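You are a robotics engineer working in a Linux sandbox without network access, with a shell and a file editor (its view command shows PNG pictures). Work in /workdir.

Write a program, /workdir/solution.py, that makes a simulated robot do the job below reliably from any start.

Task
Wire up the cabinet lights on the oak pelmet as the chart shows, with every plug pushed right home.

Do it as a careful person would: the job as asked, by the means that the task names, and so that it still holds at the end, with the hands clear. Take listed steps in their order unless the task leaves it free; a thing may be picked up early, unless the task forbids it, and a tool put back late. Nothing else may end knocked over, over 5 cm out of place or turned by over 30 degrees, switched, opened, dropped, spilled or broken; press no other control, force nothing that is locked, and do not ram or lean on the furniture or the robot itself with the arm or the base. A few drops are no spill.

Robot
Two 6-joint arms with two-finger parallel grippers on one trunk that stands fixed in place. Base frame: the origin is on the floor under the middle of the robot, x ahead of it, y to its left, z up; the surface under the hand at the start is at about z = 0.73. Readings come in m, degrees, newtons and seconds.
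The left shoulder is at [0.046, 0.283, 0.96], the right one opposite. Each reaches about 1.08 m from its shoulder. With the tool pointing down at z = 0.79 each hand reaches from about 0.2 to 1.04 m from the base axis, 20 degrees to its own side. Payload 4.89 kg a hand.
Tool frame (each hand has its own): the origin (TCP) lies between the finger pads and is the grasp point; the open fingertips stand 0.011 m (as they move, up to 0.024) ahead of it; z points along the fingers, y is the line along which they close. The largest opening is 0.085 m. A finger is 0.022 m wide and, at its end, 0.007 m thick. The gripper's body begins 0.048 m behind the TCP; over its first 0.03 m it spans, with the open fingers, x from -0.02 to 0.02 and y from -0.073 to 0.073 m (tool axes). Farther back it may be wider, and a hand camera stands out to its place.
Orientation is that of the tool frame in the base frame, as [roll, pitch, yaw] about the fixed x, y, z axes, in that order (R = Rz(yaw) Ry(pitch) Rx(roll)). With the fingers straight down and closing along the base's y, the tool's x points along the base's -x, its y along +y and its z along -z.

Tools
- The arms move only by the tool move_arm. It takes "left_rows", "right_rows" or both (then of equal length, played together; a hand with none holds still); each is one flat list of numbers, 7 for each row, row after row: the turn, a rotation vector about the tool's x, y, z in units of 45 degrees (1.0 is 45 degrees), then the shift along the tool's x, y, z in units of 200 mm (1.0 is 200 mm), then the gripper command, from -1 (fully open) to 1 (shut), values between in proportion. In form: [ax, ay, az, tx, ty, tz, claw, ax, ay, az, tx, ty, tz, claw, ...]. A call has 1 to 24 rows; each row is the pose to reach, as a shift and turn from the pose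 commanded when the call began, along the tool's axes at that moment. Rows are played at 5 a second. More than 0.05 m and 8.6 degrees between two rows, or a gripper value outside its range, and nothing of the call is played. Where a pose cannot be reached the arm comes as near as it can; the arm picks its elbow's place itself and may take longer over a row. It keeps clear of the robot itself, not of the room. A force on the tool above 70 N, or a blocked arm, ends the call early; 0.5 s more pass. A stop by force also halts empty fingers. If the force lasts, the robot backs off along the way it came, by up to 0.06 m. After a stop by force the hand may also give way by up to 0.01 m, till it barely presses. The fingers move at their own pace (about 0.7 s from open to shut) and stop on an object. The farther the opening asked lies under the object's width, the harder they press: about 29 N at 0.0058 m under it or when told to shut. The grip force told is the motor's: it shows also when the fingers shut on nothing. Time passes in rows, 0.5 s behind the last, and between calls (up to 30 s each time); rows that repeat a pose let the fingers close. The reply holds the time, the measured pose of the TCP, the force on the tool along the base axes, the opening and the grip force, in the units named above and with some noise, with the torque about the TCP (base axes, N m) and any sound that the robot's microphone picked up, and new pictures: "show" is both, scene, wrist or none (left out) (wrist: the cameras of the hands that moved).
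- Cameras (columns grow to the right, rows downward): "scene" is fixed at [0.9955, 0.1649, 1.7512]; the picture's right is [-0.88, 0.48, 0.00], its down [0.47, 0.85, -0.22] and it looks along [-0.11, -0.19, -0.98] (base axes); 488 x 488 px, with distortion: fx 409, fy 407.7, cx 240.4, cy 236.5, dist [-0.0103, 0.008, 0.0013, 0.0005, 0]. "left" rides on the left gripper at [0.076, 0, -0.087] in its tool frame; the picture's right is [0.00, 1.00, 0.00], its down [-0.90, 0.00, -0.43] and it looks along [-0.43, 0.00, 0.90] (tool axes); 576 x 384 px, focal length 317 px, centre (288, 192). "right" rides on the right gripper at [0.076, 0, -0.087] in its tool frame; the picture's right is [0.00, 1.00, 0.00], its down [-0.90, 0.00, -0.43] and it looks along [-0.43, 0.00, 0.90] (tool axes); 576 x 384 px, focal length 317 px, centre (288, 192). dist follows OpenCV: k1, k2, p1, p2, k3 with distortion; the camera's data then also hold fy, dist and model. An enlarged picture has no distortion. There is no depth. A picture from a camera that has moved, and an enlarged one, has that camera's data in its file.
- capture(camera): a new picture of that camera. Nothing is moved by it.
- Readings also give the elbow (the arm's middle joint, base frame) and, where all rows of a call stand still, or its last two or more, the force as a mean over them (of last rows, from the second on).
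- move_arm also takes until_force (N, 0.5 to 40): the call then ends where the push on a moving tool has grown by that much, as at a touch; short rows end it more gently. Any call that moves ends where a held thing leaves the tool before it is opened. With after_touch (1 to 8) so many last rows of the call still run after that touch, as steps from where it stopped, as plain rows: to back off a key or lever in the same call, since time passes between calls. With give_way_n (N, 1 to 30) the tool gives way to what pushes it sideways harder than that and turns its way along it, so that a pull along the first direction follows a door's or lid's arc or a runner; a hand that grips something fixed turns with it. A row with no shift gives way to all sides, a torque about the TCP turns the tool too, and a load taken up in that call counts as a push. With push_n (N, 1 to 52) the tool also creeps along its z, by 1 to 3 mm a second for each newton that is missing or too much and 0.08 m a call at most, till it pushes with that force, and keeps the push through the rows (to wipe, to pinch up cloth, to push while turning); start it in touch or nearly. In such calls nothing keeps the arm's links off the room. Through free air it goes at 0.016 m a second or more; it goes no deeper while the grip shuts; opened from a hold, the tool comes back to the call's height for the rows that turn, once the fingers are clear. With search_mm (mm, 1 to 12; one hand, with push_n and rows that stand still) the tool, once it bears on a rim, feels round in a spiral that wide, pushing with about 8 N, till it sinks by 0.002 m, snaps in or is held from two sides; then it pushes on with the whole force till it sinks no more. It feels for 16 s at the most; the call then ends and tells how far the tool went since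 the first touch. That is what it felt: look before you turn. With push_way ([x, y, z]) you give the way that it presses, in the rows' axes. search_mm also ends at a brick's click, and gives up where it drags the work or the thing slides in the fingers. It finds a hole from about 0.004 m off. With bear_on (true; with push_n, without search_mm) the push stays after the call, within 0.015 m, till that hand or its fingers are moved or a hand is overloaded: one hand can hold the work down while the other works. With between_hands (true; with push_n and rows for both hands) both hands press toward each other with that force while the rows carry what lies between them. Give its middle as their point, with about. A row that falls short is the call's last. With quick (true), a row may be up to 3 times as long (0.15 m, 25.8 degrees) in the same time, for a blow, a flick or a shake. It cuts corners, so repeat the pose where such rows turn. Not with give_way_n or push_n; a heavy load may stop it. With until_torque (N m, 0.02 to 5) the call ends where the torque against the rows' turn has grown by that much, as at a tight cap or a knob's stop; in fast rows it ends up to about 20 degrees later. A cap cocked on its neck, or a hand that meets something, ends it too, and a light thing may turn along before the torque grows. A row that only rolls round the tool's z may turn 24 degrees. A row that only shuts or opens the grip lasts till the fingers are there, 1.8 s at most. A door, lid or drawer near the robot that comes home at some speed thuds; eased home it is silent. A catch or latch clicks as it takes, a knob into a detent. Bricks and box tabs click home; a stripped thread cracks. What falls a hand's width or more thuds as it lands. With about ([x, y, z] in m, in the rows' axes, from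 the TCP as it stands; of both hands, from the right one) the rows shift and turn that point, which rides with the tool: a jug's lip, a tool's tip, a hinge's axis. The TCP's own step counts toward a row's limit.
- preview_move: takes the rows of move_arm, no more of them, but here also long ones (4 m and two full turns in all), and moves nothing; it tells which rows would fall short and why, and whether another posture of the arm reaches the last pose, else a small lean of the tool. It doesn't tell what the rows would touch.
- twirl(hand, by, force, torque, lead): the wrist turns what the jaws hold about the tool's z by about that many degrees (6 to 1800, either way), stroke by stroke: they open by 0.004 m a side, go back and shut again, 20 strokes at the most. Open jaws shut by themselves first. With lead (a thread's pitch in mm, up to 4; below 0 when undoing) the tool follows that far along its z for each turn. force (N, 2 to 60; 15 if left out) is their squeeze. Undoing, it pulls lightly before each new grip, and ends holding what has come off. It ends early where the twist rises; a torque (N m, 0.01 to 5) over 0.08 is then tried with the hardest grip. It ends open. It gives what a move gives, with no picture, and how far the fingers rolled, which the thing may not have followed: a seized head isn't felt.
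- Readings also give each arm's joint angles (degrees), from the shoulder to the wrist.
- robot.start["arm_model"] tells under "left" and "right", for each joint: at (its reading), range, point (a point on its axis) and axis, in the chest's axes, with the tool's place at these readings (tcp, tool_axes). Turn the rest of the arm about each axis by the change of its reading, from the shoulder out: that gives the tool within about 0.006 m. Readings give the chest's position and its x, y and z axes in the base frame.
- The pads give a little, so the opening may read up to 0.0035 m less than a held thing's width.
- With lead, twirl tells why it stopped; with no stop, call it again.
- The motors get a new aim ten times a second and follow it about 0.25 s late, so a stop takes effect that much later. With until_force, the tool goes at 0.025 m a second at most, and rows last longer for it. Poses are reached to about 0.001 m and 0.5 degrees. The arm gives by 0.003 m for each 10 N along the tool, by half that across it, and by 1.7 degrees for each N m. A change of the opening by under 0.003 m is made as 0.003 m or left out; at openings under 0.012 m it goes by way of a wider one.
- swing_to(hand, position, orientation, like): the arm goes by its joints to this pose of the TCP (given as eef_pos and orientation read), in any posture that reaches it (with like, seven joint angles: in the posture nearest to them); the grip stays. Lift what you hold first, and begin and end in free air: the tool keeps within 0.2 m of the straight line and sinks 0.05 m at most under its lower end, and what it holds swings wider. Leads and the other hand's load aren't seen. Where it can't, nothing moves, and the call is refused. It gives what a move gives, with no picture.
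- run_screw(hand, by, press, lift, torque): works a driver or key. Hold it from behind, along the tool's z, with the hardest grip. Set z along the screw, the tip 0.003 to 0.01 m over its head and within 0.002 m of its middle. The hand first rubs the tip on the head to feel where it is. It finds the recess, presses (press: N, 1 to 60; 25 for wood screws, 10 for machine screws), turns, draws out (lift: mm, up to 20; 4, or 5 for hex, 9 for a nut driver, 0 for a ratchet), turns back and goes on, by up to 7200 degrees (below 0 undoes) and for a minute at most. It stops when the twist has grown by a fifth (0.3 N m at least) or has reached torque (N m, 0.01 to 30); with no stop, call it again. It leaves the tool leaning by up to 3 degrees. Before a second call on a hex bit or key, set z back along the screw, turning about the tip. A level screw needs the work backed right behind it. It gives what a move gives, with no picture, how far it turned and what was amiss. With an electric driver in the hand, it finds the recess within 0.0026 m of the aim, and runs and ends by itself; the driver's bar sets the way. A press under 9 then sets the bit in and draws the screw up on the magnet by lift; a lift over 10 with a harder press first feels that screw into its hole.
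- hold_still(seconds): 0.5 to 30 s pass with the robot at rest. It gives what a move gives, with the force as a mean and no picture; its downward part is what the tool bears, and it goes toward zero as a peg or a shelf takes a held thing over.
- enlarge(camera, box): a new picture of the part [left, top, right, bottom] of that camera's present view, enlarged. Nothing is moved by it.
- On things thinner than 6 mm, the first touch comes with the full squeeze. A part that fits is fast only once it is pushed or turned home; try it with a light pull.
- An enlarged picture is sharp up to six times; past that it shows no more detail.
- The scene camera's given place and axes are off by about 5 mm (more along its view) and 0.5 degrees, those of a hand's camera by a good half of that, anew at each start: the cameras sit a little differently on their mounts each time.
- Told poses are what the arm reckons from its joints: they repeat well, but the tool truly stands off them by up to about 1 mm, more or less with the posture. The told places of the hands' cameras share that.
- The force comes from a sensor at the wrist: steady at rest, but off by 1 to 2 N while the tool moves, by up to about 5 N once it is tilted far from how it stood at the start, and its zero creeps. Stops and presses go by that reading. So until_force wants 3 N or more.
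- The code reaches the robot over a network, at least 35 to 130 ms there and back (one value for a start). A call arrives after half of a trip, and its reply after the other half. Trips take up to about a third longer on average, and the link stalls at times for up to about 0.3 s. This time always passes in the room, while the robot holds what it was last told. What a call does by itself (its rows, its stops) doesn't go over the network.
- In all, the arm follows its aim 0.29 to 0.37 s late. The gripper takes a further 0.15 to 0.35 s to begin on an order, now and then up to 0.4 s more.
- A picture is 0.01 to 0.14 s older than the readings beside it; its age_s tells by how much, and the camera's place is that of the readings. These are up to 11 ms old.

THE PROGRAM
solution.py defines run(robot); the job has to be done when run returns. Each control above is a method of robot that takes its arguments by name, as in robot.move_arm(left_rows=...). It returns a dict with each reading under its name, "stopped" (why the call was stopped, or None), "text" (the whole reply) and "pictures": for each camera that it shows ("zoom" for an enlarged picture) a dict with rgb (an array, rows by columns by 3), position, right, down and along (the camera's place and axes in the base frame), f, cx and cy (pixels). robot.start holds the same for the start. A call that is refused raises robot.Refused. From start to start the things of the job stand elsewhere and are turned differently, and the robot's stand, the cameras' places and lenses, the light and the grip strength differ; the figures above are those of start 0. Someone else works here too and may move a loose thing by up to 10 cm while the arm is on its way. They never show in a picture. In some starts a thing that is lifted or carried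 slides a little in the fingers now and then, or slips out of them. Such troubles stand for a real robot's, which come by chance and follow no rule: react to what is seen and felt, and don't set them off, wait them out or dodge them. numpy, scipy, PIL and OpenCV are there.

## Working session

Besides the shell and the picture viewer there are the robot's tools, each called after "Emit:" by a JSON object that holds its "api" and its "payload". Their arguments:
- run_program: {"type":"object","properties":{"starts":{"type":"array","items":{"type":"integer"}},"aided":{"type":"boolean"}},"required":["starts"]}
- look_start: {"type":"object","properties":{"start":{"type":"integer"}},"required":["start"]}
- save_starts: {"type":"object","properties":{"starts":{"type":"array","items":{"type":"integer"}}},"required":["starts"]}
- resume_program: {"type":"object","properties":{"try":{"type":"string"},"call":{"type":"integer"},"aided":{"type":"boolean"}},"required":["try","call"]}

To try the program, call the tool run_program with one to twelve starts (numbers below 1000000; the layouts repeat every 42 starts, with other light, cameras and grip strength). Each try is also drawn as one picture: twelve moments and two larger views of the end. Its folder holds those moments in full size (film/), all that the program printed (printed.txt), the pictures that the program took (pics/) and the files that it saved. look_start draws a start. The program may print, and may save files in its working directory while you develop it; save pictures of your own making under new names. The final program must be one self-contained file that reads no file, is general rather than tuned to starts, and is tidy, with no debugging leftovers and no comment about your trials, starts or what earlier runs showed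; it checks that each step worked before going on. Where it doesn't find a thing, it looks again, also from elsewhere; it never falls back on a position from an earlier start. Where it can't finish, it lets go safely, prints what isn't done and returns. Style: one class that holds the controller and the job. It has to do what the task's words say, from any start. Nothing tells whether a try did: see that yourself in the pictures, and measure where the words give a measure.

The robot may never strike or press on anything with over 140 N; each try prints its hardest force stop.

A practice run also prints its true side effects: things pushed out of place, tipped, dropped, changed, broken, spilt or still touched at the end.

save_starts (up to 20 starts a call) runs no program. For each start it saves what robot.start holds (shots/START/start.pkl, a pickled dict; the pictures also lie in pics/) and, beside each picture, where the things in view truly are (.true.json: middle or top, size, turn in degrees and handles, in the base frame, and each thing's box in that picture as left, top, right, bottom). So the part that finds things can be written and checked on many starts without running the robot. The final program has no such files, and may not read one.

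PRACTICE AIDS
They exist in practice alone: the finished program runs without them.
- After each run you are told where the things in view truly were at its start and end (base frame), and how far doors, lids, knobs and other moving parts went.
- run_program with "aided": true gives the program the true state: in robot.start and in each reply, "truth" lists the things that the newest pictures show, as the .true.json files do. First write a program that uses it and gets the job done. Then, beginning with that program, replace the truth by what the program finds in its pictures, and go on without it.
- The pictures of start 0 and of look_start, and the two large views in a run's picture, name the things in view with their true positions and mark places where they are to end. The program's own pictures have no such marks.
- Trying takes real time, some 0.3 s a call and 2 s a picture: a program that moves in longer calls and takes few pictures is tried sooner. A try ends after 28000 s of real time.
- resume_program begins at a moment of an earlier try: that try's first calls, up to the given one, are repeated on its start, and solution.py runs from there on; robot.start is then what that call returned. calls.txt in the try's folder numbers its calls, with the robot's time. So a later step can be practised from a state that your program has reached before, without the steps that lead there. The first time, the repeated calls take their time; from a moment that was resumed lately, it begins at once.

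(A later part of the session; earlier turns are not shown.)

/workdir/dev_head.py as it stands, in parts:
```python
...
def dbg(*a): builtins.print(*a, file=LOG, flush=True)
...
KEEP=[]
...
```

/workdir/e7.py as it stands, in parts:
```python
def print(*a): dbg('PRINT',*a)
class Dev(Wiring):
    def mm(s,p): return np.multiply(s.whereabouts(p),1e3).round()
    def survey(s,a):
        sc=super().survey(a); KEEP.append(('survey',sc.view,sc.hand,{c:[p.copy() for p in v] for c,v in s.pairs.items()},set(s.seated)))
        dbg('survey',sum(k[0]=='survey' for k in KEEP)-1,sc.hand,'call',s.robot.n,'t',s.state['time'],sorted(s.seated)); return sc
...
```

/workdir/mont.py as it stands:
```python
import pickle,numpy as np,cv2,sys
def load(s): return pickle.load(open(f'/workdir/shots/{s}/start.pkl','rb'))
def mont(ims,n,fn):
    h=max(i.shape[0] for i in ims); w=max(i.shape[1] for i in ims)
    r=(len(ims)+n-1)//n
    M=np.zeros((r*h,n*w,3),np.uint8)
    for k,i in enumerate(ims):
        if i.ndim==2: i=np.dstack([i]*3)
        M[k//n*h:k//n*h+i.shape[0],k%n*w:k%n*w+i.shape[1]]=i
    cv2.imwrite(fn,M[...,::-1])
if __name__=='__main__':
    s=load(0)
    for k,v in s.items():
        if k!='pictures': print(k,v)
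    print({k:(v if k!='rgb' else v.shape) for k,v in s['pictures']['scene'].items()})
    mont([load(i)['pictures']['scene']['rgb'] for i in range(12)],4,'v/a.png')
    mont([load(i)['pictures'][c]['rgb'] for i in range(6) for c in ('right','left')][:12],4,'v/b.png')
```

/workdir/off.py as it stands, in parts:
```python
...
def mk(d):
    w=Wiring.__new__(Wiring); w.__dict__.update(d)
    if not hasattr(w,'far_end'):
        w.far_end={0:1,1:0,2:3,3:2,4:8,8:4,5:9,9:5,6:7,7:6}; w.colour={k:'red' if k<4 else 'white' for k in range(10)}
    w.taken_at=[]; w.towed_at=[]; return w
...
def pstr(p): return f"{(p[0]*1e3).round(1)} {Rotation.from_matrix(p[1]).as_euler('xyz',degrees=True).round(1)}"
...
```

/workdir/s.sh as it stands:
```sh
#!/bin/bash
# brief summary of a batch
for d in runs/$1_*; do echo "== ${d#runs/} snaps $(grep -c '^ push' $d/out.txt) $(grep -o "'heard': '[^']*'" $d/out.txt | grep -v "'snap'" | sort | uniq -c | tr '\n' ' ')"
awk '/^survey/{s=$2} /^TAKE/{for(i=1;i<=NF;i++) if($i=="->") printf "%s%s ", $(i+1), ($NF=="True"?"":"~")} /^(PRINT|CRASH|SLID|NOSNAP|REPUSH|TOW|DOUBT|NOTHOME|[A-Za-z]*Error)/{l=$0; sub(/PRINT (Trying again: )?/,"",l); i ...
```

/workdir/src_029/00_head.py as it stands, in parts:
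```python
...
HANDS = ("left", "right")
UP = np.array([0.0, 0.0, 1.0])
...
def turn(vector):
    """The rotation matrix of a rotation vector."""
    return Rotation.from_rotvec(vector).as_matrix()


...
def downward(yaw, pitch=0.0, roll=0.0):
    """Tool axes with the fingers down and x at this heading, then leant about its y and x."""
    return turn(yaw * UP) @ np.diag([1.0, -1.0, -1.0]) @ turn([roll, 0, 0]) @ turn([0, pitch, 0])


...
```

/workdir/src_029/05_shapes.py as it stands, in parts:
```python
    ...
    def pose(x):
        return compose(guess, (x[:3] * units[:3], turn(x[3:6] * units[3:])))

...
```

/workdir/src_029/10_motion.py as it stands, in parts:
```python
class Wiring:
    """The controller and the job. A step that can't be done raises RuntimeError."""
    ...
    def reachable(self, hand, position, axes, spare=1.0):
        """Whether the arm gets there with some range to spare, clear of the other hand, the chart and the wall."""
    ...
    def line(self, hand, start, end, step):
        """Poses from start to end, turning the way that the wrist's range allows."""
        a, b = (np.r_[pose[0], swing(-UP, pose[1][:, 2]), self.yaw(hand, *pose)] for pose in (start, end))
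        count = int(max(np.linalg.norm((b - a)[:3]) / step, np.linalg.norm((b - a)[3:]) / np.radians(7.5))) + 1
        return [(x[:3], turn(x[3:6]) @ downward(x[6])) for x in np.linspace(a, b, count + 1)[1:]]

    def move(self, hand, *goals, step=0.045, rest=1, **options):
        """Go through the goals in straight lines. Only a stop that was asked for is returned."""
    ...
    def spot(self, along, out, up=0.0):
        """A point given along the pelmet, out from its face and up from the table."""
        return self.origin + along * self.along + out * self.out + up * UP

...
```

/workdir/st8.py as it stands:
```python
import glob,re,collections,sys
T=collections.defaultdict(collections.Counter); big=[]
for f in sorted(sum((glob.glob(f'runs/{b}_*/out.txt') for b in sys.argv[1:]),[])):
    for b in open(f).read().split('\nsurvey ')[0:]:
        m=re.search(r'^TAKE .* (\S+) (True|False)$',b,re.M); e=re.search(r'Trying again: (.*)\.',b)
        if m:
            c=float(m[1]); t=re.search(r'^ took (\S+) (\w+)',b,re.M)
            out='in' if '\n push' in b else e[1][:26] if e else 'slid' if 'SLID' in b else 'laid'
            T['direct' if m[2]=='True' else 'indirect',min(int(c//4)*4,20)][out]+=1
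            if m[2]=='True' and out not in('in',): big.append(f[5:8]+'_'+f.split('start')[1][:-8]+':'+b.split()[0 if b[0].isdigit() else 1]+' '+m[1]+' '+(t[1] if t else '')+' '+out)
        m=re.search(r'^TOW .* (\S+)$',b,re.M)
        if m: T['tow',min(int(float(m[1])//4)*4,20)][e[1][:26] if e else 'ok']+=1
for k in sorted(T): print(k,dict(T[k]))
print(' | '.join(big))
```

```bash
cd /workdir && cat src/*.py > solution.py; sed -i 's/if(l~\/^TOW\/)/if(l~\/^REPUSH\/) l="RP"; if(l~\/^TOW\/)/' s.sh && ./s.sh 029; python st8.py 029
```

```text
== 029_start303 snaps 10 
8 4 9 [2:the lead is caught or has slipped.] 6 7 3 2 9 [7:the lead is caught or has slipped.] [8:TOW 1.1] 9 5 0 1 [12:RP] [12:RP] [12:RP] [12:RP] [12:RP] [12:RP] [12:OK] 
== 029_start312 snaps 10 
2 3 0 1 9 5 6 7 [8:TOW 1.2] 8 4 [10:OK] 
== 029_start313 snaps 10 
[0:TOW 5.9] 0 [1:there is less room to take the plug than it seem] [2:TOW 8.6] 9~ [4:TOW 1.9] 7 6 0 1 4 8 [11:TOW 1.1] 9 [12:NOSNAP [-9.   0.3  2.5] [ 0.3  0.2 -0.7] False [] [12:NOTHOME 9 [-7.   0.5  2.6] [1.9 4.7 0.3] 85] 5 2 3 [15:OK] 
== 029_start314 snaps 10 
9 9 5 [3:TOW 9.2] 2 3 4 8~ 8 0 1 7 6 [12:OK] 
== 029_start315 snaps 10 
8 4 2 3 9 5 6 7 0 [8:the lead is caught or has slipped.] 1 0 [10:RP] [10:RP] [10:RP] [10:RP] [10:RP] [10:RP] [10:RP] [10:RP] [10:OK] 
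== 029_start316 snaps 10 
8 [1:TOW 6.4] 4 0 1 0 2 3 [8:TOW 5.0] [9:TOW 1.6] 9 [10:the lead is caught or has slipped.] [11:TOW 0.9] [12:TOW 9.8] 6 7 [15:TOW 1.1] 5 [16:NOSNAP [-6.9  0.5  1.5] [ 0.6  0.1 -0.5] False [] [16:NOTHOME 5 [-4.6  0.1  1. ] [1.5 2.8 0.6] 110] 9 [17:RP] [17:RP] [17:RP] [17:RP] [17:RP] [17:RP] [17:OK] 
== 029_start317 snaps 10 
7 6 2 3 4 8 0 1 5 [9:DOUBT 9 True] [9:NOTHOME 9 None 96] [9:TOW 0.8] 9 [10:OK] 
== 029_start318 snaps 10 
9 5 0 2 [4:TOW 4.4] 3 [6:TOW 0.9] 4 8 7 6 0 1 [12:OK] 
== 029_start319 snaps 10 
8 4 9 5 2 3 6 7 0 1 [9:OK] 
== 029_start321 snaps 10 
9 5 0 1 4 8 7 6 2 3 [9:OK] 
== 029_start322 snaps 10 
9 5 2 3 0 [5:TOW 2.2] 1 8 4 6 7 [10:OK] 
== 029_start323 snaps 10 
0 1 9 5 6 7 8 4 2 3 [9:NOTHOME 9 [-1.8  0.1 -0.2] [ 2.3 -1.9 -0.3] 138] [9:NOSNAP [-1.7  0.1  0.4] [-0.3 -0.5 -0.2] False [] [9:OK] 
('direct', 0) {'in': 105}
('direct', 4) {'in': 12, 'the lead is caught or has ': 3}
('direct', 8) {'in': 3, 'laid': 1, 'the lead is caught or has ': 1}
('direct', 12) {'there is less room to take': 1, 'laid': 2}
('indirect', 12) {'laid': 1}
('indirect', 16) {'laid': 1}
('tow', 0) {'ok': 10}
('tow', 4) {'ok': 4}
('tow', 8) {'ok': 3}
029_303:2 6.1 5.7 the lead is caught or has  | 029_303:7 6.4 6.4 the lead is caught or has  | 029_313:1 15.2  there is less room to take | 029_314:0 12.2 17.3 laid | 029_315:8 6.5 7.4 the lead is caught or has  | 029_316:3 11.6 18.3 laid | 029_316:10 9.0 8.9 the lead is caught or has  | 029_318:2 12.2 17.3 laid
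```

```bash
cd /workdir && cat src/*.py > solution.py && awk 'length>120{print FILENAME":"FNR": "length}' solution.py; python - <<'EOF'
import ast,collections,re
src=open('solution.py').read(); t=ast.parse(src)
words=collections.Counter(re.findall(r'\w+',src))
for n in ast.walk(t):
    if isinstance(n,(ast.FunctionDef,ast.ClassDef)) and words[n.name]<2 and n.name!='__init__': print('unused def',n.name)
for n in t.body:
    if isinstance(n,ast.Assign):
        for x in ast.walk(n.targets[0]):
            if isinstance(x,ast.Name) and words[x.id]<2: print('unused const',x.id)
for f in ast.walk(t):
    if isinstance(f,ast.FunctionDef):
        st={x.id for x in ast.walk(f) if isinstance(x,ast.Name) and isinstance(x.ctx,ast.Store)}|{a.arg for a in f.args.args}
        ld={x.id for x in ast.walk(f) if isinstance(x,ast.Name) and isinstance(x.ctx,ast.Load)}
        if st-ld-{'_'}: print(f.name,st-ld-{'_'})
st={x.attr for x in ast.walk(t) if isinstance(x,ast.Attribute) and isinstance(x.ctx,ast.Store)}
ld={x.attr for x in ast.walk(t) if isinstance(x,ast.Attribute) and isinstance(x.ctx,ast.Load)}
print(st-ld, [k.arg for x in ast.walk(t) if isinstance(x,ast.Call) and getattr(x.func,'id','')=='Record' for k in x.keywords if k.arg and k.arg not in ld])
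EOF
grep -n "open(\|truth\|pickle\|print(" solution.py; wc solution.py; md5sum solution.py
```

```text
set() []
1321:            print(f"The plug in socket {socket + 1} goes no deeper, but may not be right home.")
1454:                print(f"Trying again: {trouble}.")
1471:            print("All leads are plugged in as the chart shows.")
1474:            print(f"Not done, as {trouble}: sockets {empty}, counted from the driver, have no plug home.")
1480:            print(f"The hands could not be drawn clear: {trouble}.")
 1484  9789 82281 solution.py
ca798f23320cc56f6509290a47b946fa  solution.py
```

Emit:
{"api": "run_program", "payload": {"starts": [328,329,331,332,334,335,51877,160423,274910,483206,700351,912764]}}

```text
start 328: the program ran to its end; ended at 846 s after 449 calls; force stops 0; side effects: none; picture: runs/030_start328/film.png
truly, at the start (base frame, m): red supply lead middle [0.604, -0.396, 0.733]; red supply plug middle [0.678, -0.336, 0.736], turned 60.0 degrees; red supply plug middle [0.645, -0.31, 0.736], turned 39.0 degrees; red supply lead middle [0.67, -0.205, 0.733]; red supply plug middle [0.687, -0.112, 0.736], turned 114.0 degrees; red supply plug middle [0.645, -0.113, 0.736], turned 79.0 degrees; white lamp lead middle [0.734, -0.025, 0.732]; white lamp plug middle [0.794, 0.085, 0.736], turned 60.0 degrees; white lamp plug middle [0.76, 0.109, 0.736], turned 40.0 degrees; white lamp lead middle [0.725, 0.311, 0.732]; white lamp plug middle [0.765, 0.183, 0.736], turned 104.0 degrees; white lamp plug middle [0.723, 0.177, 0.736], turned 100.0 degrees; white lamp lead middle [0.598, 0.089, 0.732]; white lamp plug middle [0.651, -0.029, 0.736], turned 108.0 degrees; white lamp plug middle [0.613, -0.047, 0.736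], turned 128.0 degrees; wiring chart middle [0.337, -0.022, 0.863], turned 91.0 degrees
truly, at the end (base frame, m): red supply lead middle [0.67, -0.23, 0.746]; red supply plug middle [0.578, -0.198, 0.76], turned -58.0 degrees; red supply plug middle [0.578, -0.26, 0.76], turned -20.0 degrees; red supply lead middle [0.67, -0.126, 0.746]; red supply plug middle [0.578, -0.098, 0.76], turned 58.0 degrees; red supply plug middle [0.578, -0.152, 0.76], turned -64.0 degrees; white lamp lead middle [0.706, 0.084, 0.742]; white lamp plug middle [0.576, 0.103, 0.76], turned 8.0 degrees; white lamp plug middle [0.576, 0.034, 0.76], turned 16.0 degrees; white lamp lead middle [0.618, 0.108, 0.752]; white lamp plug middle [0.576, 0.182, 0.76], turned 7.0 degrees; white lamp plug middle [0.576, -0.054, 0.76], turned 105.0 degrees; white lamp lead middle [0.685, 0.141, 0.741]; white lamp plug middle [0.576, -0.01, 0.76], turned 118.0 degrees; white lamp plug middle [0.576, 0.261, 0.76], turned 150.0 degrees; wiring chart middle [0.337, -0.022, 0.863], turned 91.0 degrees
All leads are plugged in as the chart shows.

start 329: the program ran to its end; ended at 1134 s after 584 calls; force stops 0; side effects: none; picture: runs/030_start329/film.png
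truly, at the start (base frame, m): red supply lead middle [0.696, -0.307, 0.733]; red supply plug middle [0.716, -0.214, 0.736], turned 98.0 degrees; red supply plug middle [0.674, -0.214, 0.736], turned 77.0 degrees; red supply lead middle [0.608, -0.098, 0.733]; red supply plug middle [0.668, -0.026, 0.736], turned 62.0 degrees; red supply plug middle [0.631, -0.006, 0.736], turned 67.0 degrees; white lamp lead middle [0.72, -0.053, 0.732]; white lamp plug middle [0.808, 0.048, 0.736], turned 67.0 degrees; white lamp plug middle [0.772, 0.07, 0.736], turned 57.0 degrees; white lamp lead middle [0.811, 0.347, 0.732]; white lamp plug middle [0.778, 0.217, 0.736], turned 73.0 degrees; white lamp plug middle [0.739, 0.233, 0.736], turned 68.0 degrees; white lamp lead middle [0.595, 0.241, 0.732]; white lamp plug middle [0.647, 0.127, 0.736], turned 110.0 degrees; white lamp plug middle [0.612, 0.104, 0.736], turned 159.0 degrees; oak oil bottle middle [0.737, -0.473, 0.783], turned 90.0 degrees
truly, at the end (base frame, m): red supply lead middle [0.669, -0.133, 0.746]; red supply plug middle [0.578, -0.098, 0.76], turned 6.0 degrees; red supply plug middle [0.578, -0.16, 0.76], turned -1.0 degrees; red supply lead middle [0.668, -0.031, 0.746]; red supply plug middle [0.578, 0.002, 0.76], turned -172.0 degrees; red supply plug middle [0.578, -0.052, 0.76], turned -149.0 degrees; white lamp lead middle [0.705, 0.149, 0.744]; white lamp plug middle [0.576, 0.203, 0.76], turned -5.0 degrees; white lamp plug middle [0.576, 0.134, 0.76], turned 41.0 degrees; white lamp lead middle [0.693, 0.172, 0.744]; white lamp plug middle [0.576, 0.046, 0.76], turned -167.0 degrees; white lamp plug middle [0.576, 0.282, 0.76], turned -31.0 degrees; white lamp lead middle [0.684, 0.207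, 0.741]; white lamp plug middle [0.576, 0.09, 0.76], turned -180.0 degrees; white lamp plug middle [0.576, 0.361, 0.76], turned 1.0 degrees; wiring chart middle [0.336, 0.091, 0.863], turned 91.0 degrees
Trying again: the lead is caught or has slipped.
All leads are plugged in as the chart shows.

start 331: the program ran to its end; ended at 766 s after 417 calls; force stops 0; side effects: none; picture: runs/030_start331/film.png
truly, at the start (base frame, m): red supply lead middle [0.78, -0.349, 0.733]; red supply plug middle [0.799, -0.256, 0.736], turned 98.0 degrees; red supply plug middle [0.757, -0.256, 0.736], turned 78.0 degrees; red supply lead middle [0.714, -0.177, 0.733]; red supply plug middle [0.737, -0.085, 0.736], turned 96.0 degrees; red supply plug middle [0.695, -0.084, 0.736], turned 76.0 degrees; white lamp lead middle [0.837, -0.17, 0.732]; white lamp plug middle [0.817, -0.037, 0.736], turned 116.0 degrees; white lamp plug middle [0.777, -0.05, 0.736], turned 106.0 degrees; white lamp lead middle [0.823, 0.233, 0.732]; white lamp plug middle [0.828, 0.099, 0.736], turned 90.0 degrees; white lamp plug middle [0.787, 0.104, 0.736], turned 85.0 degrees; white lamp lead middle [0.676, 0.184, 0.732]; white lamp plug middle [0.662, 0.05, 0.736], turned 81.0 degrees; white lamp plug middle [0.622, 0.061, 0.736], turned 76.0 degrees; oak oil bottle middle [0.737, -0.573, 0.783], turned 90.0 degrees
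truly, at the end (base frame, m): red supply lead middle [0.669, -0.232, 0.746]; red supply plug middle [0.578, -0.198, 0.76], turned 55.0 degrees; red supply plug middle [0.578, -0.26, 0.76], turned 16.0 degrees; red supply lead middle [0.67, -0.126, 0.746]; red supply plug middle [0.578, -0.098, 0.76], turned 70.0 degrees; red supply plug middle [0.578, -0.152, 0.76], turned -12.0 degrees; white lamp lead middle [0.707, 0.057, 0.744]; white lamp plug middle [0.576, 0.103, 0.76], turned 134.0 degrees; white lamp plug middle [0.576, 0.034, 0.76], turned 24.0 degrees; white lamp lead middle [0.695, 0.065, 0.743]; white lamp plug middle [0.576, -0.054, 0.76], turned 161.0 degrees; white lamp plug middle [0.576, 0.182, 0.76], turned -125.0 degrees; white lamp lead middle [0.688, 0.127, 0.742]; white lamp plug middle [0.576, -0.01, 0.76], turned -123.0 degrees; white lamp plug middle [0.576, 0.261, 0.76], turned -118.0 degrees; wiring chart middle [0.318, -0.056, 0.863], turned 89.0 degrees
All leads are plugged in as the chart shows.

start 332: the program ran to its end; ended at 730 s after 415 calls; force stops 0; side effects: none; picture: runs/030_start332/film.png
truly, at the start (base frame, m): red supply lead middle [0.769, -0.354, 0.733]; red supply plug middle [0.817, -0.271, 0.736], turned 80.0 degrees; red supply plug middle [0.777, -0.259, 0.736], turned 60.0 degrees; red supply lead middle [0.621, -0.288, 0.733]; red supply plug middle [0.634, -0.194, 0.736], turned 103.0 degrees; red supply plug middle [0.592, -0.197, 0.736], turned 82.0 degrees; white lamp lead middle [0.735, -0.09, 0.732]; white lamp plug middle [0.733, 0.044, 0.736], turned 109.0 degrees; white lamp plug middle [0.692, 0.037, 0.736], turned 99.0 degrees; white lamp lead middle [0.785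, 0.27, 0.732]; white lamp plug middle [0.776, 0.136, 0.736], turned 83.0 degrees; white lamp plug middle [0.735, 0.145, 0.736], turned 79.0 degrees; white lamp lead middle [0.629, 0.031, 0.732]; white lamp plug middle [0.681, -0.093, 0.736], turned 110.0 degrees; white lamp plug middle [0.64, -0.104, 0.736], turned 105.0 degrees; wiring chart middle [0.326, -0.014, 0.863], turned 87.0 degrees
truly, at the end (base frame, m): red supply lead middle [0.67, -0.28, 0.746]; red supply plug middle [0.578, -0.248, 0.76], turned 86.0 degrees; red supply plug middle [0.578, -0.31, 0.76], turned -5.0 degrees; red supply lead middle [0.67, -0.175, 0.746]; red supply plug middle [0.578, -0.148, 0.76], turned -46.0 degrees; red supply plug middle [0.578, -0.202, 0.76], turned -10.0 degrees; white lamp lead middle [0.672, 0.088, 0.745]; white lamp plug middle [0.576, 0.211, 0.76], turned -12.0 degrees; white lamp plug middle [0.576, -0.06, 0.76], turned -57.0 degrees; white lamp lead middle [0.707, 0.028, 0.745]; white lamp plug middle [0.576, -0.016, 0.76], turned -157.0 degrees; white lamp plug middle [0.576, 0.053, 0.76], turned -117.0 degrees; white lamp lead middle [0.639, 0.031, 0.744]; white lamp plug middle [0.576, -0.104, 0.76], turned 129.0 degrees; white lamp plug middle [0.576, 0.132, 0.76], turned -90.0 degrees; wiring chart middle [0.326, -0.014, 0.863], turned 87.0 degrees
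All leads are plugged in as the chart shows.

start 334: the program ran to its end; ended at 802 s after 444 calls; force stops 0; side effects: none; picture: runs/030_start334/film.png
truly, at the start (base frame, m): red supply lead middle [0.626, -0.291, 0.734]; red supply plug middle [0.653, -0.2, 0.736], turned 125.0 degrees; red supply plug middle [0.611, -0.197, 0.736], turned 170.0 degrees; red supply lead middle [0.653, -0.219, 0.733]; red supply plug middle [0.667, -0.125, 0.736], turned -78.0 degrees; red supply plug middle [0.626, -0.128, 0.736], turned -87.0 degrees; white lamp lead middle [0.762, -0.193, 0.732]; white lamp plug middle [0.777, -0.06, 0.736], turned 101.0 degrees; white lamp plug middle [0.736, -0.062, 0.736], turned 91.0 degrees; white lamp lead middle [0.675, 0.237, 0.732]; white lamp plug middle [0.746, 0.123, 0.736], turned 119.0 degrees; white lamp plug middle [0.707, 0.107, 0.736], turned 115.0 degrees; white lamp lead middle [0.605, 0.185, 0.732]; white lamp plug middle [0.654, 0.064, 0.736], turned 105.0 degrees; white lamp plug middle [0.615, 0.049, 0.736], turned 108.0 degrees; oak oil bottle middle [0.737, -0.573, 0.783], turned 90.0 degrees
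truly, at the end (base frame, m): red supply lead middle [0.664, -0.248, 0.745]; red supply plug middle [0.578, -0.198, 0.76], turned -179.0 degrees; red supply plug middle [0.578, -0.26, 0.76], turned 0.0 degrees; red supply lead middle [0.663, -0.15, 0.746]; red supply plug middle [0.578, -0.098, 0.76], turned -36.0 degrees; red supply plug middle [0.578, -0.152, 0.76], turned -23.0 degrees; white lamp lead middle [0.688, 0.123, 0.745]; white lamp plug middle [0.576, 0.261, 0.76], turned -160.0 degrees; white lamp plug middle [0.576, -0.01, 0.76], turned 11.0 degrees; white lamp lead middle [0.695, 0.065, 0.743]; white lamp plug middle [0.576, -0.054, 0.76], turned -143.0 degrees; white lamp plug middle [0.576, 0.182, 0.76], turned -111.0 degrees; white lamp lead middle [0.704, 0.082, 0.742]; white lamp plug middle [0.576, 0.034, 0.76], turned -127.0 degrees; white lamp plug middle [0.576, 0.103, 0.76], turned 109.0 degrees; wiring chart middle [0.326, 0.009, 0.863], turned 93.0 degrees
All leads are plugged in as the chart shows.

start 335: the program ran to its end; ended at 807 s after 436 calls; force stops 0; side effects: none; picture: runs/030_start335/film.png
truly, at the start (base frame, m): red supply lead middle [0.742, -0.356, 0.733]; red supply plug middle [0.756, -0.262, 0.736], turned 101.0 degrees; red supply plug middle [0.715, -0.265, 0.736], turned 81.0 degrees; red supply lead middle [0.696, -0.163, 0.733]; red supply plug middle [0.685, -0.068, 0.736], turned 117.0 degrees; red supply plug middle [0.645, -0.082, 0.736], turned 96.0 degrees; white lamp lead middle [0.821, -0.032, 0.732]; white lamp plug middle [0.798, 0.101, 0.736], turned 118.0 degrees; white lamp plug middle [0.758, 0.087, 0.736], turned 108.0 degrees; white lamp lead middle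 [0.699, 0.39, 0.732]; white lamp plug middle [0.737, 0.261, 0.736], turned 104.0 degrees; white lamp plug middle [0.696, 0.255, 0.736], turned 104.0 degrees; white lamp lead middle [0.665, 0.173, 0.732]; white lamp plug middle [0.664, 0.036, 0.736], turned 38.0 degrees; white lamp plug middle [0.626, 0.055, 0.736], turned 73.0 degrees; wiring chart middle [0.325, -0.029, 0.863], turned 89.0 degrees
truly, at the end (base frame, m): red supply lead middle [0.669, -0.233, 0.746]; red supply plug middle [0.578, -0.198, 0.76], turned -81.0 degrees; red supply plug middle [0.578, -0.26, 0.76], turned -71.0 degrees; red supply lead middle [0.67, -0.126, 0.746]; red supply plug middle [0.578, -0.098, 0.76], turned 60.0 degrees; red supply plug middle [0.578, -0.152, 0.76], turned 12.0 degrees; white lamp lead middle [0.707, 0.06, 0.742]; white lamp plug middle [0.576, 0.103, 0.76], turned 21.0 degrees; white lamp plug middle [0.576, 0.034, 0.76], turned -6.0 degrees; white lamp lead middle [0.694, 0.068, 0.743]; white lamp plug middle [0.576, -0.054, 0.76], turned 122.0 degrees; white lamp plug middle [0.576, 0.182, 0.76], turned 167.0 degrees; white lamp lead middle [0.679, 0.146, 0.742]; white lamp plug middle [0.576, -0.01, 0.76], turned -131.0 degrees; white lamp plug middle [0.576, 0.261, 0.76], turned -135.0 degrees; wiring chart middle [0.325, -0.029, 0.863], turned 89.0 degrees
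All leads are plugged in as the chart shows.

start 51877: the program ran to its end; ended at 915 s after 494 calls; force stops 0; side effects: none; picture: runs/030_start51877/film.png
truly, at the start (base frame, m): red supply lead middle [0.672, -0.355, 0.733]; red supply plug middle [0.743, -0.291, 0.736], turned 62.0 degrees; red supply plug middle [0.709, -0.267, 0.736], turned 41.0 degrees; red supply lead middle [0.738, -0.148, 0.733]; red supply plug middle [0.789, -0.068, 0.736], turned 78.0 degrees; red supply plug middle [0.749, -0.054, 0.736], turned 58.0 degrees; white lamp lead middle [0.921, -0.096, 0.732]; white lamp plug middle [0.903, 0.037, 0.736], turned 115.0 degrees; white lamp plug middle [0.863, 0.025, 0.736], turned 106.0 degrees; white lamp lead middle [0.808, 0.419, 0.733]; white lamp plug middle [0.849, 0.291, 0.736], turned -175.0 degrees; white lamp plug middle [0.812, 0.285, 0.736], turned 95.0 degrees; white lamp lead middle [0.768, 0.299, 0.732]; white lamp plug middle [0.769, 0.165, 0.736], turned -177.0 degrees; white lamp plug middle [0.728, 0.17, 0.736], turned 81.0 degrees; wiring chart middle [0.426, 0.025, 0.863], turned 93.0 degrees
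truly, at the end (base frame, m): red supply lead middle [0.763, -0.175, 0.746]; red supply plug middle [0.678, -0.21, 0.76], turned 129.0 degrees; red supply plug middle [0.678, -0.148, 0.76], turned -30.0 degrees; red supply lead middle [0.77, -0.079, 0.746]; red supply plug middle [0.678, -0.048, 0.76], turned -23.0 degrees; red supply plug middle [0.678, -0.102, 0.76], turned 51.0 degrees; white lamp lead middle [0.801, 0.097, 0.747]; white lamp plug middle [0.676, 0.153, 0.76], turned -90.0 degrees; white lamp plug middle [0.676, 0.084, 0.76], turned 16.0 degrees; white lamp lead middle [0.728, 0.213, 0.749]; white lamp plug middle [0.676, 0.311, 0.76], turned 98.0 degrees; white lamp plug middle [0.676, 0.04, 0.76], turned -163.0 degrees; white lamp lead middle [0.725, 0.178, 0.757]; white lamp plug middle [0.676, -0.004, 0.76], turned -174.0 degrees; white lamp plug middle [0.676, 0.232, 0.76], turned -141.0 degrees; wiring chart middle [0.426, 0.025, 0.863], turned 93.0 degrees
Trying again: there is less room to take the plug than it seemed.
Trying again: there is less room to take the plug than it seemed.
Trying again: there is less room to take the plug than it seemed.
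All leads are plugged in as the chart shows.

start 160423: the program ran to its end; ended at 808 s after 422 calls; force stops 0; side effects: none; picture: runs/030_start160423/film.png
truly, at the start (base frame, m): red supply lead middle [0.758, -0.208, 0.733]; red supply plug middle [0.768, -0.113, 0.736], turned 105.0 degrees; red supply plug middle [0.726, -0.119, 0.736], turned 84.0 degrees; red supply lead middle [0.632, -0.079, 0.733]; red supply plug middle [0.69, -0.003, 0.736], turned 73.0 degrees; red supply plug middle [0.652, 0.014, 0.736], turned 52.0 degrees; white lamp lead middle [0.735, -0.027, 0.732]; white lamp plug middle [0.819, 0.079, 0.736], turned 69.0 degrees; white lamp plug middle [0.782, 0.099, 0.736], turned 59.0 degrees; white lamp lead middle [0.815, 0.412, 0.732]; white lamp plug middle [0.787, 0.281, 0.736], turned 75.0 degrees; white lamp plug middle [0.748, 0.296, 0.736], turned 70.0 degrees; white lamp lead middle [0.661, 0.231, 0.732]; white lamp plug middle [0.682, 0.099, 0.736], turned 96.0 degrees; white lamp plug middle [0.64, 0.098, 0.736], turned 92.0 degrees; oak oil bottle middle [0.737, -0.473, 0.783], turned 90.0 degrees
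truly, at the end (base frame, m): red supply lead middle [0.67, -0.13, 0.746]; red supply plug middle [0.578, -0.098, 0.76], turned -66.0 degrees; red supply plug middle [0.578, -0.16, 0.76], turned 12.0 degrees; red supply lead middle [0.662, 0.004, 0.746]; red supply plug middle [0.578, 0.002, 0.76], turned 55.0 degrees; red supply plug middle [0.578, -0.052, 0.76], turned 87.0 degrees; white lamp lead middle [0.653, 0.091, 0.749]; white lamp plug middle [0.576, 0.203, 0.76], turned -11.0 degrees; white lamp plug middle [0.576, 0.134, 0.76], turned 36.0 degrees; white lamp lead middle [0.688, 0.226, 0.742]; white lamp plug middle [0.576, 0.09, 0.76], turned -137.0 degrees; white lamp plug middle [0.576, 0.361, 0.76], turned -131.0 degrees; white lamp lead middle [0.693, 0.175, 0.74]; white lamp plug middle [0.576, 0.046, 0.76], turned 174.0 degrees; white lamp plug middle [0.576, 0.282, 0.76], turned -115.0 degrees; wiring chart middle [0.316, 0.112, 0.863], turned 89.0 degrees
All leads are plugged in as the chart shows.

start 274910: the program ran to its end; ended at 960 s after 484 calls; force stops 0; side effects: none; picture: runs/030_start274910/film.png
truly, at the start (base frame, m): red supply lead middle [0.809, -0.305, 0.733]; red supply plug middle [0.861, -0.225, 0.736], turned 77.0 degrees; red supply plug middle [0.822, -0.211, 0.736], turned 57.0 degrees; red supply lead middle [0.742, -0.177, 0.733]; red supply plug middle [0.739, -0.082, 0.736], turned 112.0 degrees; red supply plug middle [0.699, -0.092, 0.736], turned 91.0 degrees; white lamp lead middle [0.938, -0.137, 0.732]; white lamp plug middle [0.883, -0.014, 0.736], turned 132.0 degrees; white lamp plug middle [0.848, -0.037, 0.736], turned 122.0 degrees; white lamp lead middle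 [0.942, 0.274, 0.732]; white lamp plug middle [0.933, 0.14, 0.736], turned 83.0 degrees; white lamp plug middle [0.892, 0.15, 0.736], turned 78.0 degrees; white lamp lead middle [0.708, 0.116, 0.732]; white lamp plug middle [0.743, -0.014, 0.736], turned 102.0 degrees; white lamp plug middle [0.701, -0.018, 0.736], turned 98.0 degrees; wiring chart middle [0.415, -0.017, 0.863], turned 91.0 degrees
truly, at the end (base frame, m): red supply lead middle [0.77, -0.231, 0.746]; red supply plug middle [0.678, -0.198, 0.76], turned 8.0 degrees; red supply plug middle [0.678, -0.26, 0.76], turned -80.0 degrees; red supply lead middle [0.764, -0.131, 0.749]; red supply plug middle [0.678, -0.098, 0.76], turned 92.0 degrees; red supply plug middle [0.678, -0.152, 0.76], turned 106.0 degrees; white lamp lead middle [0.807, 0.058, 0.744]; white lamp plug middle [0.676, 0.103, 0.76], turned -65.0 degrees; white lamp plug middle [0.676, 0.034, 0.76], turned -1.0 degrees; white lamp lead middle [0.788, 0.126, 0.743]; white lamp plug middle [0.676, -0.01, 0.76], turned 133.0 degrees; white lamp plug middle [0.676, 0.261, 0.76], turned 113.0 degrees; white lamp lead middle [0.773, 0.064, 0.742]; white lamp plug middle [0.676, 0.182, 0.76], turned 156.0 degrees; white lamp plug middle [0.676, -0.054, 0.76], turned -96.0 degrees; wiring chart middle [0.415, -0.017, 0.863], turned 91.0 degrees
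Trying again: there is less room to take the plug than it seemed.
All leads are plugged in as the chart shows.

start 483206: the program ran to its end; ended at 725 s after 413 calls; force stops 0; side effects: none; picture: runs/030_start483206/film.png
truly, at the start (base frame, m): red supply lead middle [0.769, -0.354, 0.733]; red supply plug middle [0.817, -0.271, 0.736], turned 80.0 degrees; red supply plug middle [0.777, -0.259, 0.736], turned 60.0 degrees; red supply lead middle [0.621, -0.288, 0.733]; red supply plug middle [0.634, -0.194, 0.736], turned 103.0 degrees; red supply plug middle [0.592, -0.198, 0.736], turned 82.0 degrees; white lamp lead middle [0.735, -0.09, 0.732]; white lamp plug middle [0.733, 0.044, 0.736], turned 109.0 degrees; white lamp plug middle [0.692, 0.037, 0.736], turned 99.0 degrees; white lamp lead middle [0.785, 0.27, 0.732]; white lamp plug middle [0.776, 0.136, 0.736], turned 83.0 degrees; white lamp plug middle [0.735, 0.145, 0.736], turned 79.0 degrees; white lamp lead middle [0.629, 0.03, 0.732]; white lamp plug middle [0.681, -0.094, 0.736], turned 110.0 degrees; white lamp plug middle [0.64, -0.104, 0.736], turned 105.0 degrees; wiring chart middle [0.326, -0.014, 0.863], turned 87.0 degrees
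truly, at the end (base frame, m): red supply lead middle [0.67, -0.28, 0.746]; red supply plug middle [0.578, -0.248, 0.76], turned 11.0 degrees; red supply plug middle [0.578, -0.31, 0.76], turned 33.0 degrees; red supply lead middle [0.67, -0.175, 0.746]; red supply plug middle [0.578, -0.148, 0.76], turned 8.0 degrees; red supply plug middle [0.578, -0.202, 0.76], turned 24.0 degrees; white lamp lead middle [0.673, 0.088, 0.745]; white lamp plug middle [0.576, 0.211, 0.76], turned 1.0 degrees; white lamp plug middle [0.576, -0.06, 0.76], turned -27.0 degrees; white lamp lead middle [0.707, 0.028, 0.745]; white lamp plug middle [0.576, -0.016, 0.76], turned 128.0 degrees; white lamp plug middle [0.576, 0.053, 0.76], turned -138.0 degrees; white lamp lead middle [0.638, 0.03, 0.744]; white lamp plug middle [0.576, -0.104, 0.76], turned 96.0 degrees; white lamp plug middle [0.576, 0.132, 0.76], turned -93.0 degrees; wiring chart middle [0.326, -0.014, 0.863], turned 87.0 degrees
All leads are plugged in as the chart shows.

start 700351: the program ran to its end; ended at 859 s after 454 calls; force stops 0; side effects: none; picture: runs/030_start700351/film.png
truly, at the start (base frame, m): red supply lead middle [0.581, -0.534, 0.733]; red supply plug middle [0.632, -0.453, 0.736], turned 78.0 degrees; red supply plug middle [0.593, -0.439, 0.736], turned 58.0 degrees; red supply lead middle [0.647, -0.266, 0.733]; red supply plug middle [0.68, -0.176, 0.736], turned 90.0 degrees; red supply plug middle [0.638, -0.171, 0.736], turned 69.0 degrees; white lamp lead middle [0.779, -0.202, 0.732]; white lamp plug middle [0.809, -0.071, 0.736], turned 95.0 degrees; white lamp plug middle [0.767, -0.068, 0.736], turned 85.0 degrees; white lamp lead middle [0.737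, 0.21, 0.732]; white lamp plug middle [0.802, 0.091, 0.736], turned 144.0 degrees; white lamp plug middle [0.763, 0.079, 0.736], turned 117.0 degrees; white lamp lead middle [0.676, 0.145, 0.733]; white lamp plug middle [0.676, 0.012, 0.736], turned 25.0 degrees; white lamp plug middle [0.634, 0.015, 0.736], turned -2.0 degrees; wiring chart middle [0.32, -0.137, 0.863], turned 88.0 degrees
truly, at the end (base frame, m): red supply lead middle [0.67, -0.329, 0.746]; red supply plug middle [0.578, -0.298, 0.76], turned 1.0 degrees; red supply plug middle [0.578, -0.36, 0.76], turned -172.0 degrees; red supply lead middle [0.67, -0.226, 0.746]; red supply plug middle [0.578, -0.198, 0.76], turned -25.0 degrees; red supply plug middle [0.578, -0.252, 0.76], turned 21.0 degrees; white lamp lead middle [0.707, -0.042, 0.744]; white lamp plug middle [0.576, 0.003, 0.76], turned 139.0 degrees; white lamp plug middle [0.576, -0.066, 0.76], turned 34.0 degrees; white lamp lead middle [0.688, 0.029, 0.742]; white lamp plug middle [0.576, -0.11, 0.76], turned -135.0 degrees; white lamp plug middle [0.576, 0.161, 0.76], turned -120.0 degrees; white lamp lead middle [0.695, -0.034, 0.742]; white lamp plug middle [0.576, -0.154, 0.76], turned -179.0 degrees; white lamp plug middle [0.576, 0.082, 0.76], turned -176.0 degrees; wiring chart middle [0.32, -0.137, 0.863], turned 88.0 degrees
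All leads are plugged in as the chart shows.

start 912764: the program ran to its end; ended at 1035 s after 519 calls; force stops 0; side effects: none; picture: runs/030_start912764/film.png
truly, at the start (base frame, m): red supply lead middle [0.809, -0.305, 0.733]; red supply plug middle [0.861, -0.225, 0.736], turned 77.0 degrees; red supply plug middle [0.822, -0.211, 0.736], turned 57.0 degrees; red supply lead middle [0.742, -0.177, 0.733]; red supply plug middle [0.739, -0.082, 0.736], turned 112.0 degrees; red supply plug middle [0.699, -0.092, 0.736], turned 91.0 degrees; white lamp lead middle [0.938, -0.137, 0.732]; white lamp plug middle [0.883, -0.014, 0.736], turned 132.0 degrees; white lamp plug middle [0.848, -0.037, 0.736], turned 122.0 degrees; white lamp lead middle [0.942, 0.274, 0.732]; white lamp plug middle [0.933, 0.14, 0.736], turned 83.0 degrees; white lamp plug middle [0.892, 0.15, 0.736], turned 78.0 degrees; white lamp lead middle [0.708, 0.116, 0.732]; white lamp plug middle [0.743, -0.014, 0.736], turned 102.0 degrees; white lamp plug middle [0.701, -0.018, 0.736], turned 98.0 degrees; wiring chart middle [0.415, -0.017, 0.863], turned 91.0 degrees
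truly, at the end (base frame, m): red supply lead middle [0.77, -0.231, 0.746]; red supply plug middle [0.678, -0.198, 0.76], turned -75.0 degrees; red supply plug middle [0.678, -0.26, 0.76], turned -42.0 degrees; red supply lead middle [0.769, -0.129, 0.753]; red supply plug middle [0.678, -0.098, 0.76], turned 90.0 degrees; red supply plug middle [0.678, -0.152, 0.76], turned 90.0 degrees; white lamp lead middle [0.806, 0.062, 0.743]; white lamp plug middle [0.676, 0.103, 0.76], turned -8.0 degrees; white lamp plug middle [0.676, 0.034, 0.76], turned -47.0 degrees; white lamp lead middle [0.788, 0.126, 0.743]; white lamp plug middle [0.676, -0.01, 0.76], turned 98.0 degrees; white lamp plug middle [0.676, 0.261, 0.76], turned -130.0 degrees; white lamp lead middle [0.771, 0.063, 0.742]; white lamp plug middle [0.676, 0.182, 0.76], turned -125.0 degrees; white lamp plug middle [0.676, -0.054, 0.76], turned 108.0 degrees; wiring chart middle [0.415, -0.017, 0.863], turned 91.0 degrees
Trying again: the left arm has no clear way.
Trying again: the left arm has no clear way.
All leads are plugged in as the chart shows.
```

```bash
cd /workdir && for d in runs/030_*; do echo "${d#runs/}: $(tr '\n' ' ' < $d/printed.txt | sed 's/Trying again: //g' | cut -c1-400)"; done; head -c 600 runs/030_start328/calls.txt; grep -c -i snap runs/030_start328/calls.txt
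```

```text
030_start160423: All leads are plugged in as the chart shows. 
030_start274910: there is less room to take the plug than it seemed. All leads are plugged in as the chart shows. 
030_start328: All leads are plugged in as the chart shows. 
030_start329: the lead is caught or has slipped. All leads are plugged in as the chart shows. 
030_start331: All leads are plugged in as the chart shows. 
030_start332: All leads are plugged in as the chart shows. 
030_start334: All leads are plugged in as the chart shows. 
030_start335: All leads are plugged in as the chart shows. 
030_start483206: All leads are plugged in as the chart shows. 
030_start51877: there is less room to take the plug than it seemed. there is less room to take the plug than it seemed. there is less room to take the plug than it seemed. All leads are plugged in as the chart shows. 
030_start700351: All leads are plugged in as the chart shows. 
030_start912764: the left arm has no clear way. the left arm has no clear way. All leads are plugged in as the chart shows. 
1 2.1 s move_arm
2 4.4 s move_arm
3 4.5 s capture
4 7.0 s move_arm
5 9.7 s move_arm
6 9.8 s capture
7 12.2 s move_arm
8 14.7 s move_arm
9 14.7 s capture
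10 17.4 s move_arm
11 17.4 s capture
12 17.5 s enlarge
13 17.6 s enlarge
14 17.6 s enlarge
15 17.7 s enlarge
16 19.4 s move_arm
17 19.5 s capture
18 19.5 s enlarge
19 19.6 s enlarge
20 19.7 s enlarge
21 19.8 s enlarge
22 25.9 s move_arm
23 25.9 s capture
24 26.0 s enlarge
25 26.1 s enlarge
26 26.1 s enlarge
27 26.2 s enlarge
28 28.1 s move_arm
29 28.1 s capture
30 28.2 s enlarge
31 28.3 s enlarge
32 28.3 s enlarge
33 28.6 s enlarge
34 30.9 s m0
```

```bash
cd /workdir && rm -rf src_030 && cp -r src src_030 && cat > q.py <<'EOF'
from off import *
from multiprocessing import Pool
def old(self, hand, position, axes, step=0.04, **options):
    way = []
    for place, attitude in self.line(hand, self.pose(hand), (position, axes), step):
        places = np.linspace(place, [0.55, 0.3 * self.arms[hand].base[1], place[2]], 60)
        way.append((next((p for p in places if self.reachable(hand, p, attitude, spare=0.5)), place), attitude))
    return self.move(hand, *way, step=1.1 * step, **options)
def one(r):
    K,d=pickle.load(open(f'runs/{r}/log.pkl','rb')); w=mk(d); del K
    rng=np.random.default_rng(1); cur=[0]; w.pose=lambda h:cur[0]; w.play=lambda *a,**k:None
    def rnd(h):
        while 1:
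            p=w.spot(rng.uniform(-.35,.35),rng.uniform(.03,.33),rng.choice([.08,.11,.12,.28])),downward(rng.uniform(0,6.28))
            if w.reachable(h,*p): return p
    out=[]; n=np.zeros((2,2),int)
    for i in range(500):
        h=HANDS[i%2]; a=rnd(h); b=rnd(h)
        if i%3==0:
            b=a[0]-.02*UP,a[1]@turn([0,0,np.pi])
            if not w.reachable(h,*b): continue
        res=[]
        for f in (old,Wiring.travel):
            cur[0]=a
            try: f(w,h,*b); res.append(0)
            except RuntimeError: res.append(1)
        n[tuple(res)]+=1
        if res[1]: out.append(f'{res} {h} {pstr(a)} -> {pstr(b)}')
    return f'{r} {n.tolist()}\n'+'\n'.join(out[:5])
with Pool(2) as p: print('\n'.join(p.map(one,['029_start314','027_start311'])))
EOF
time python q.py
```

```text
029_start314 [[488, 0], [0, 0]]

027_start311 [[475, 1], [2, 0]]
[0, 1] left [ 599.2 -170.6  809.9] [180.    0.  -74.4] -> [ 599.2 -170.6  789.9] [180.    0.  105.6]
real	0m14.851s
user	0m28.400s
sys	0m0.214s
```

View /workdir/runs/030_start912764/film.png

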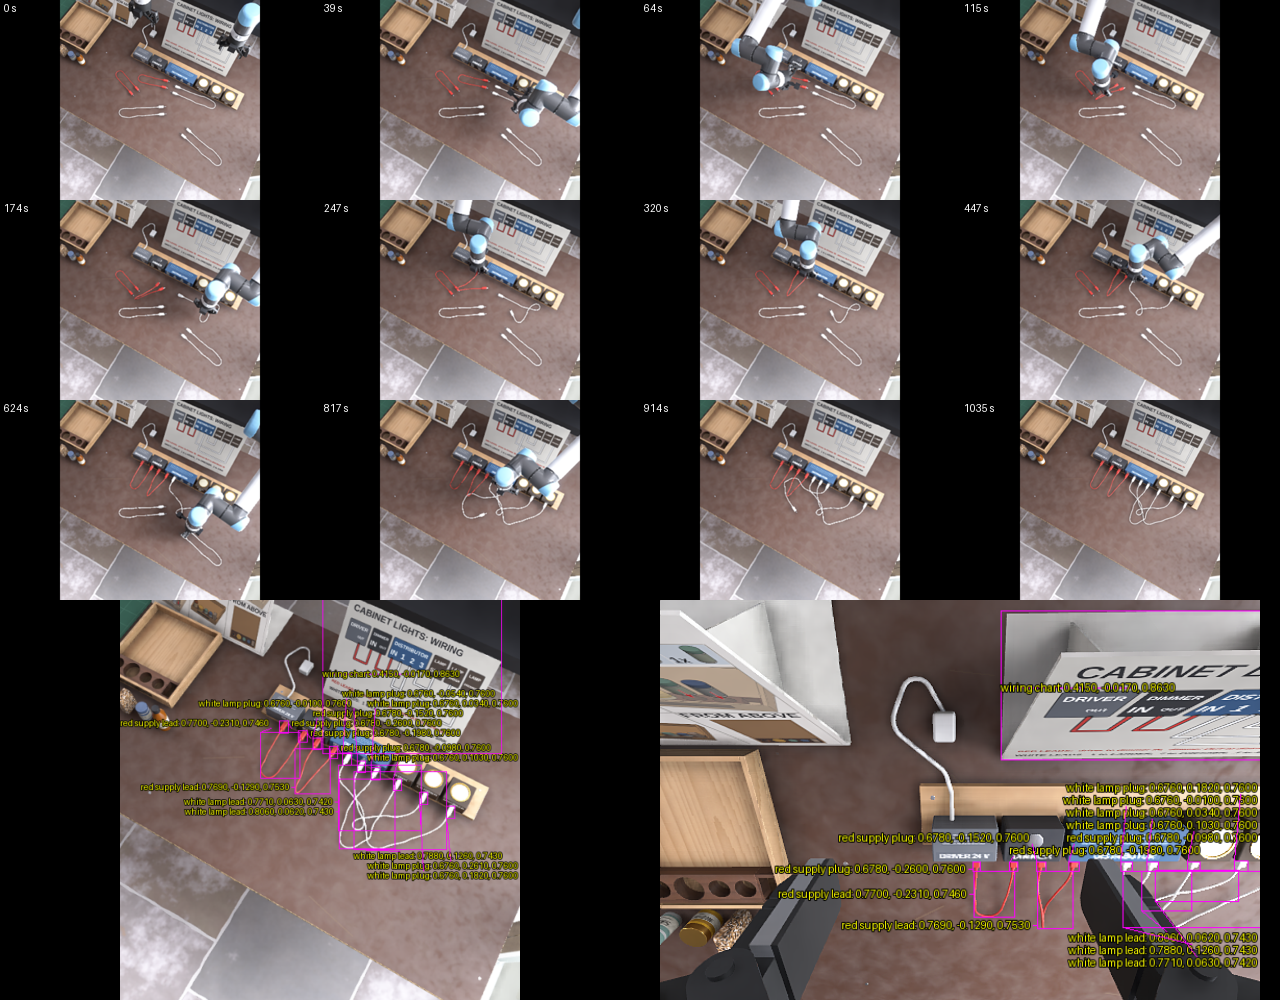

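```bash
cd /workdir && python - <<'EOF'
s=open('e7.py').read()
if 'NOWAY' not in s:
    s=s.replace("    def survey(s,a):","""    def move(s,h,*g,**k):
        try: return super().move(h,*g,**k)
        except RuntimeError as e:
            if 'clear way' in str(e):
                dbg('NOWAY',h,pstr(s.pose(h)),'->',pstr(g[-1]),[f.name for f in traceback.extract_stack()][-6:],[int(s.reachable(h,*p,spare=0)) for p in g]); KEEP.append(('noway',h,s.pose(h),g,k))
            raise
    def survey(s,a):""")
    open('e7.py','w').write(s)
EOF
cat src/*.py dev_head.py e7.py > solution.py
```

```text
(no output)
```

Emit:
{"api": "run_program", "payload": {"starts": [912764]}}

```text
start 912764: the program ran to its end; ended at 902 s after 465 calls; force stops 0; side effects: none; picture: runs/031_start912764/film.png
truly, at the start (base frame, m): red supply lead middle [0.809, -0.305, 0.733]; red supply plug middle [0.861, -0.225, 0.736], turned 77.0 degrees; red supply plug middle [0.822, -0.211, 0.736], turned 57.0 degrees; red supply lead middle [0.742, -0.177, 0.733]; red supply plug middle [0.739, -0.082, 0.736], turned 112.0 degrees; red supply plug middle [0.699, -0.092, 0.736], turned 91.0 degrees; white lamp lead middle [0.938, -0.137, 0.732]; white lamp plug middle [0.883, -0.014, 0.736], turned 132.0 degrees; white lamp plug middle [0.848, -0.037, 0.736], turned 122.0 degrees; white lamp lead middle [0.942, 0.274, 0.732]; white lamp plug middle [0.933, 0.14, 0.736], turned 83.0 degrees; white lamp plug middle [0.892, 0.15, 0.736], turned 78.0 degrees; white lamp lead middle [0.708, 0.116, 0.732]; white lamp plug middle [0.743, -0.014, 0.736], turned 102.0 degrees; white lamp plug middle [0.701, -0.018, 0.736], turned 98.0 degrees; wiring chart middle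 [0.415, -0.017, 0.863], turned 91.0 degrees
truly, at the end (base frame, m): red supply lead middle [0.77, -0.231, 0.746]; red supply plug middle [0.678, -0.198, 0.76], turned 133.0 degrees; red supply plug middle [0.678, -0.26, 0.76], turned -60.0 degrees; red supply lead middle [0.764, -0.133, 0.749]; red supply plug middle [0.678, -0.098, 0.76], turned -124.0 degrees; red supply plug middle [0.678, -0.152, 0.76], turned -133.0 degrees; white lamp lead middle [0.807, 0.058, 0.744]; white lamp plug middle [0.676, 0.103, 0.76], turned -31.0 degrees; white lamp plug middle [0.676, 0.034, 0.76], turned -35.0 degrees; white lamp lead middle [0.788, 0.126, 0.743]; white lamp plug middle [0.676, -0.01, 0.76], turned 93.0 degrees; white lamp plug middle [0.676, 0.261, 0.76], turned 163.0 degrees; white lamp lead middle [0.772, 0.065, 0.742]; white lamp plug middle [0.676, 0.182, 0.76], turned 166.0 degrees; white lamp plug middle [0.676, -0.054, 0.76], turned 171.0 degrees; wiring chart middle [0.415, -0.017, 0.863], turned 91.0 degrees
```

```bash
cd /workdir && cat src/*.py > solution.py; ./s.sh 031; grep -B4 -h NOWAY runs/031_*/out.txt | cut -c1-330
```

```text
== 031_start912764 snaps 10 
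[0:TOW 9.2] 2 3 0 1 8~ 8 4 9 5 6 7 [11:OK] 
```

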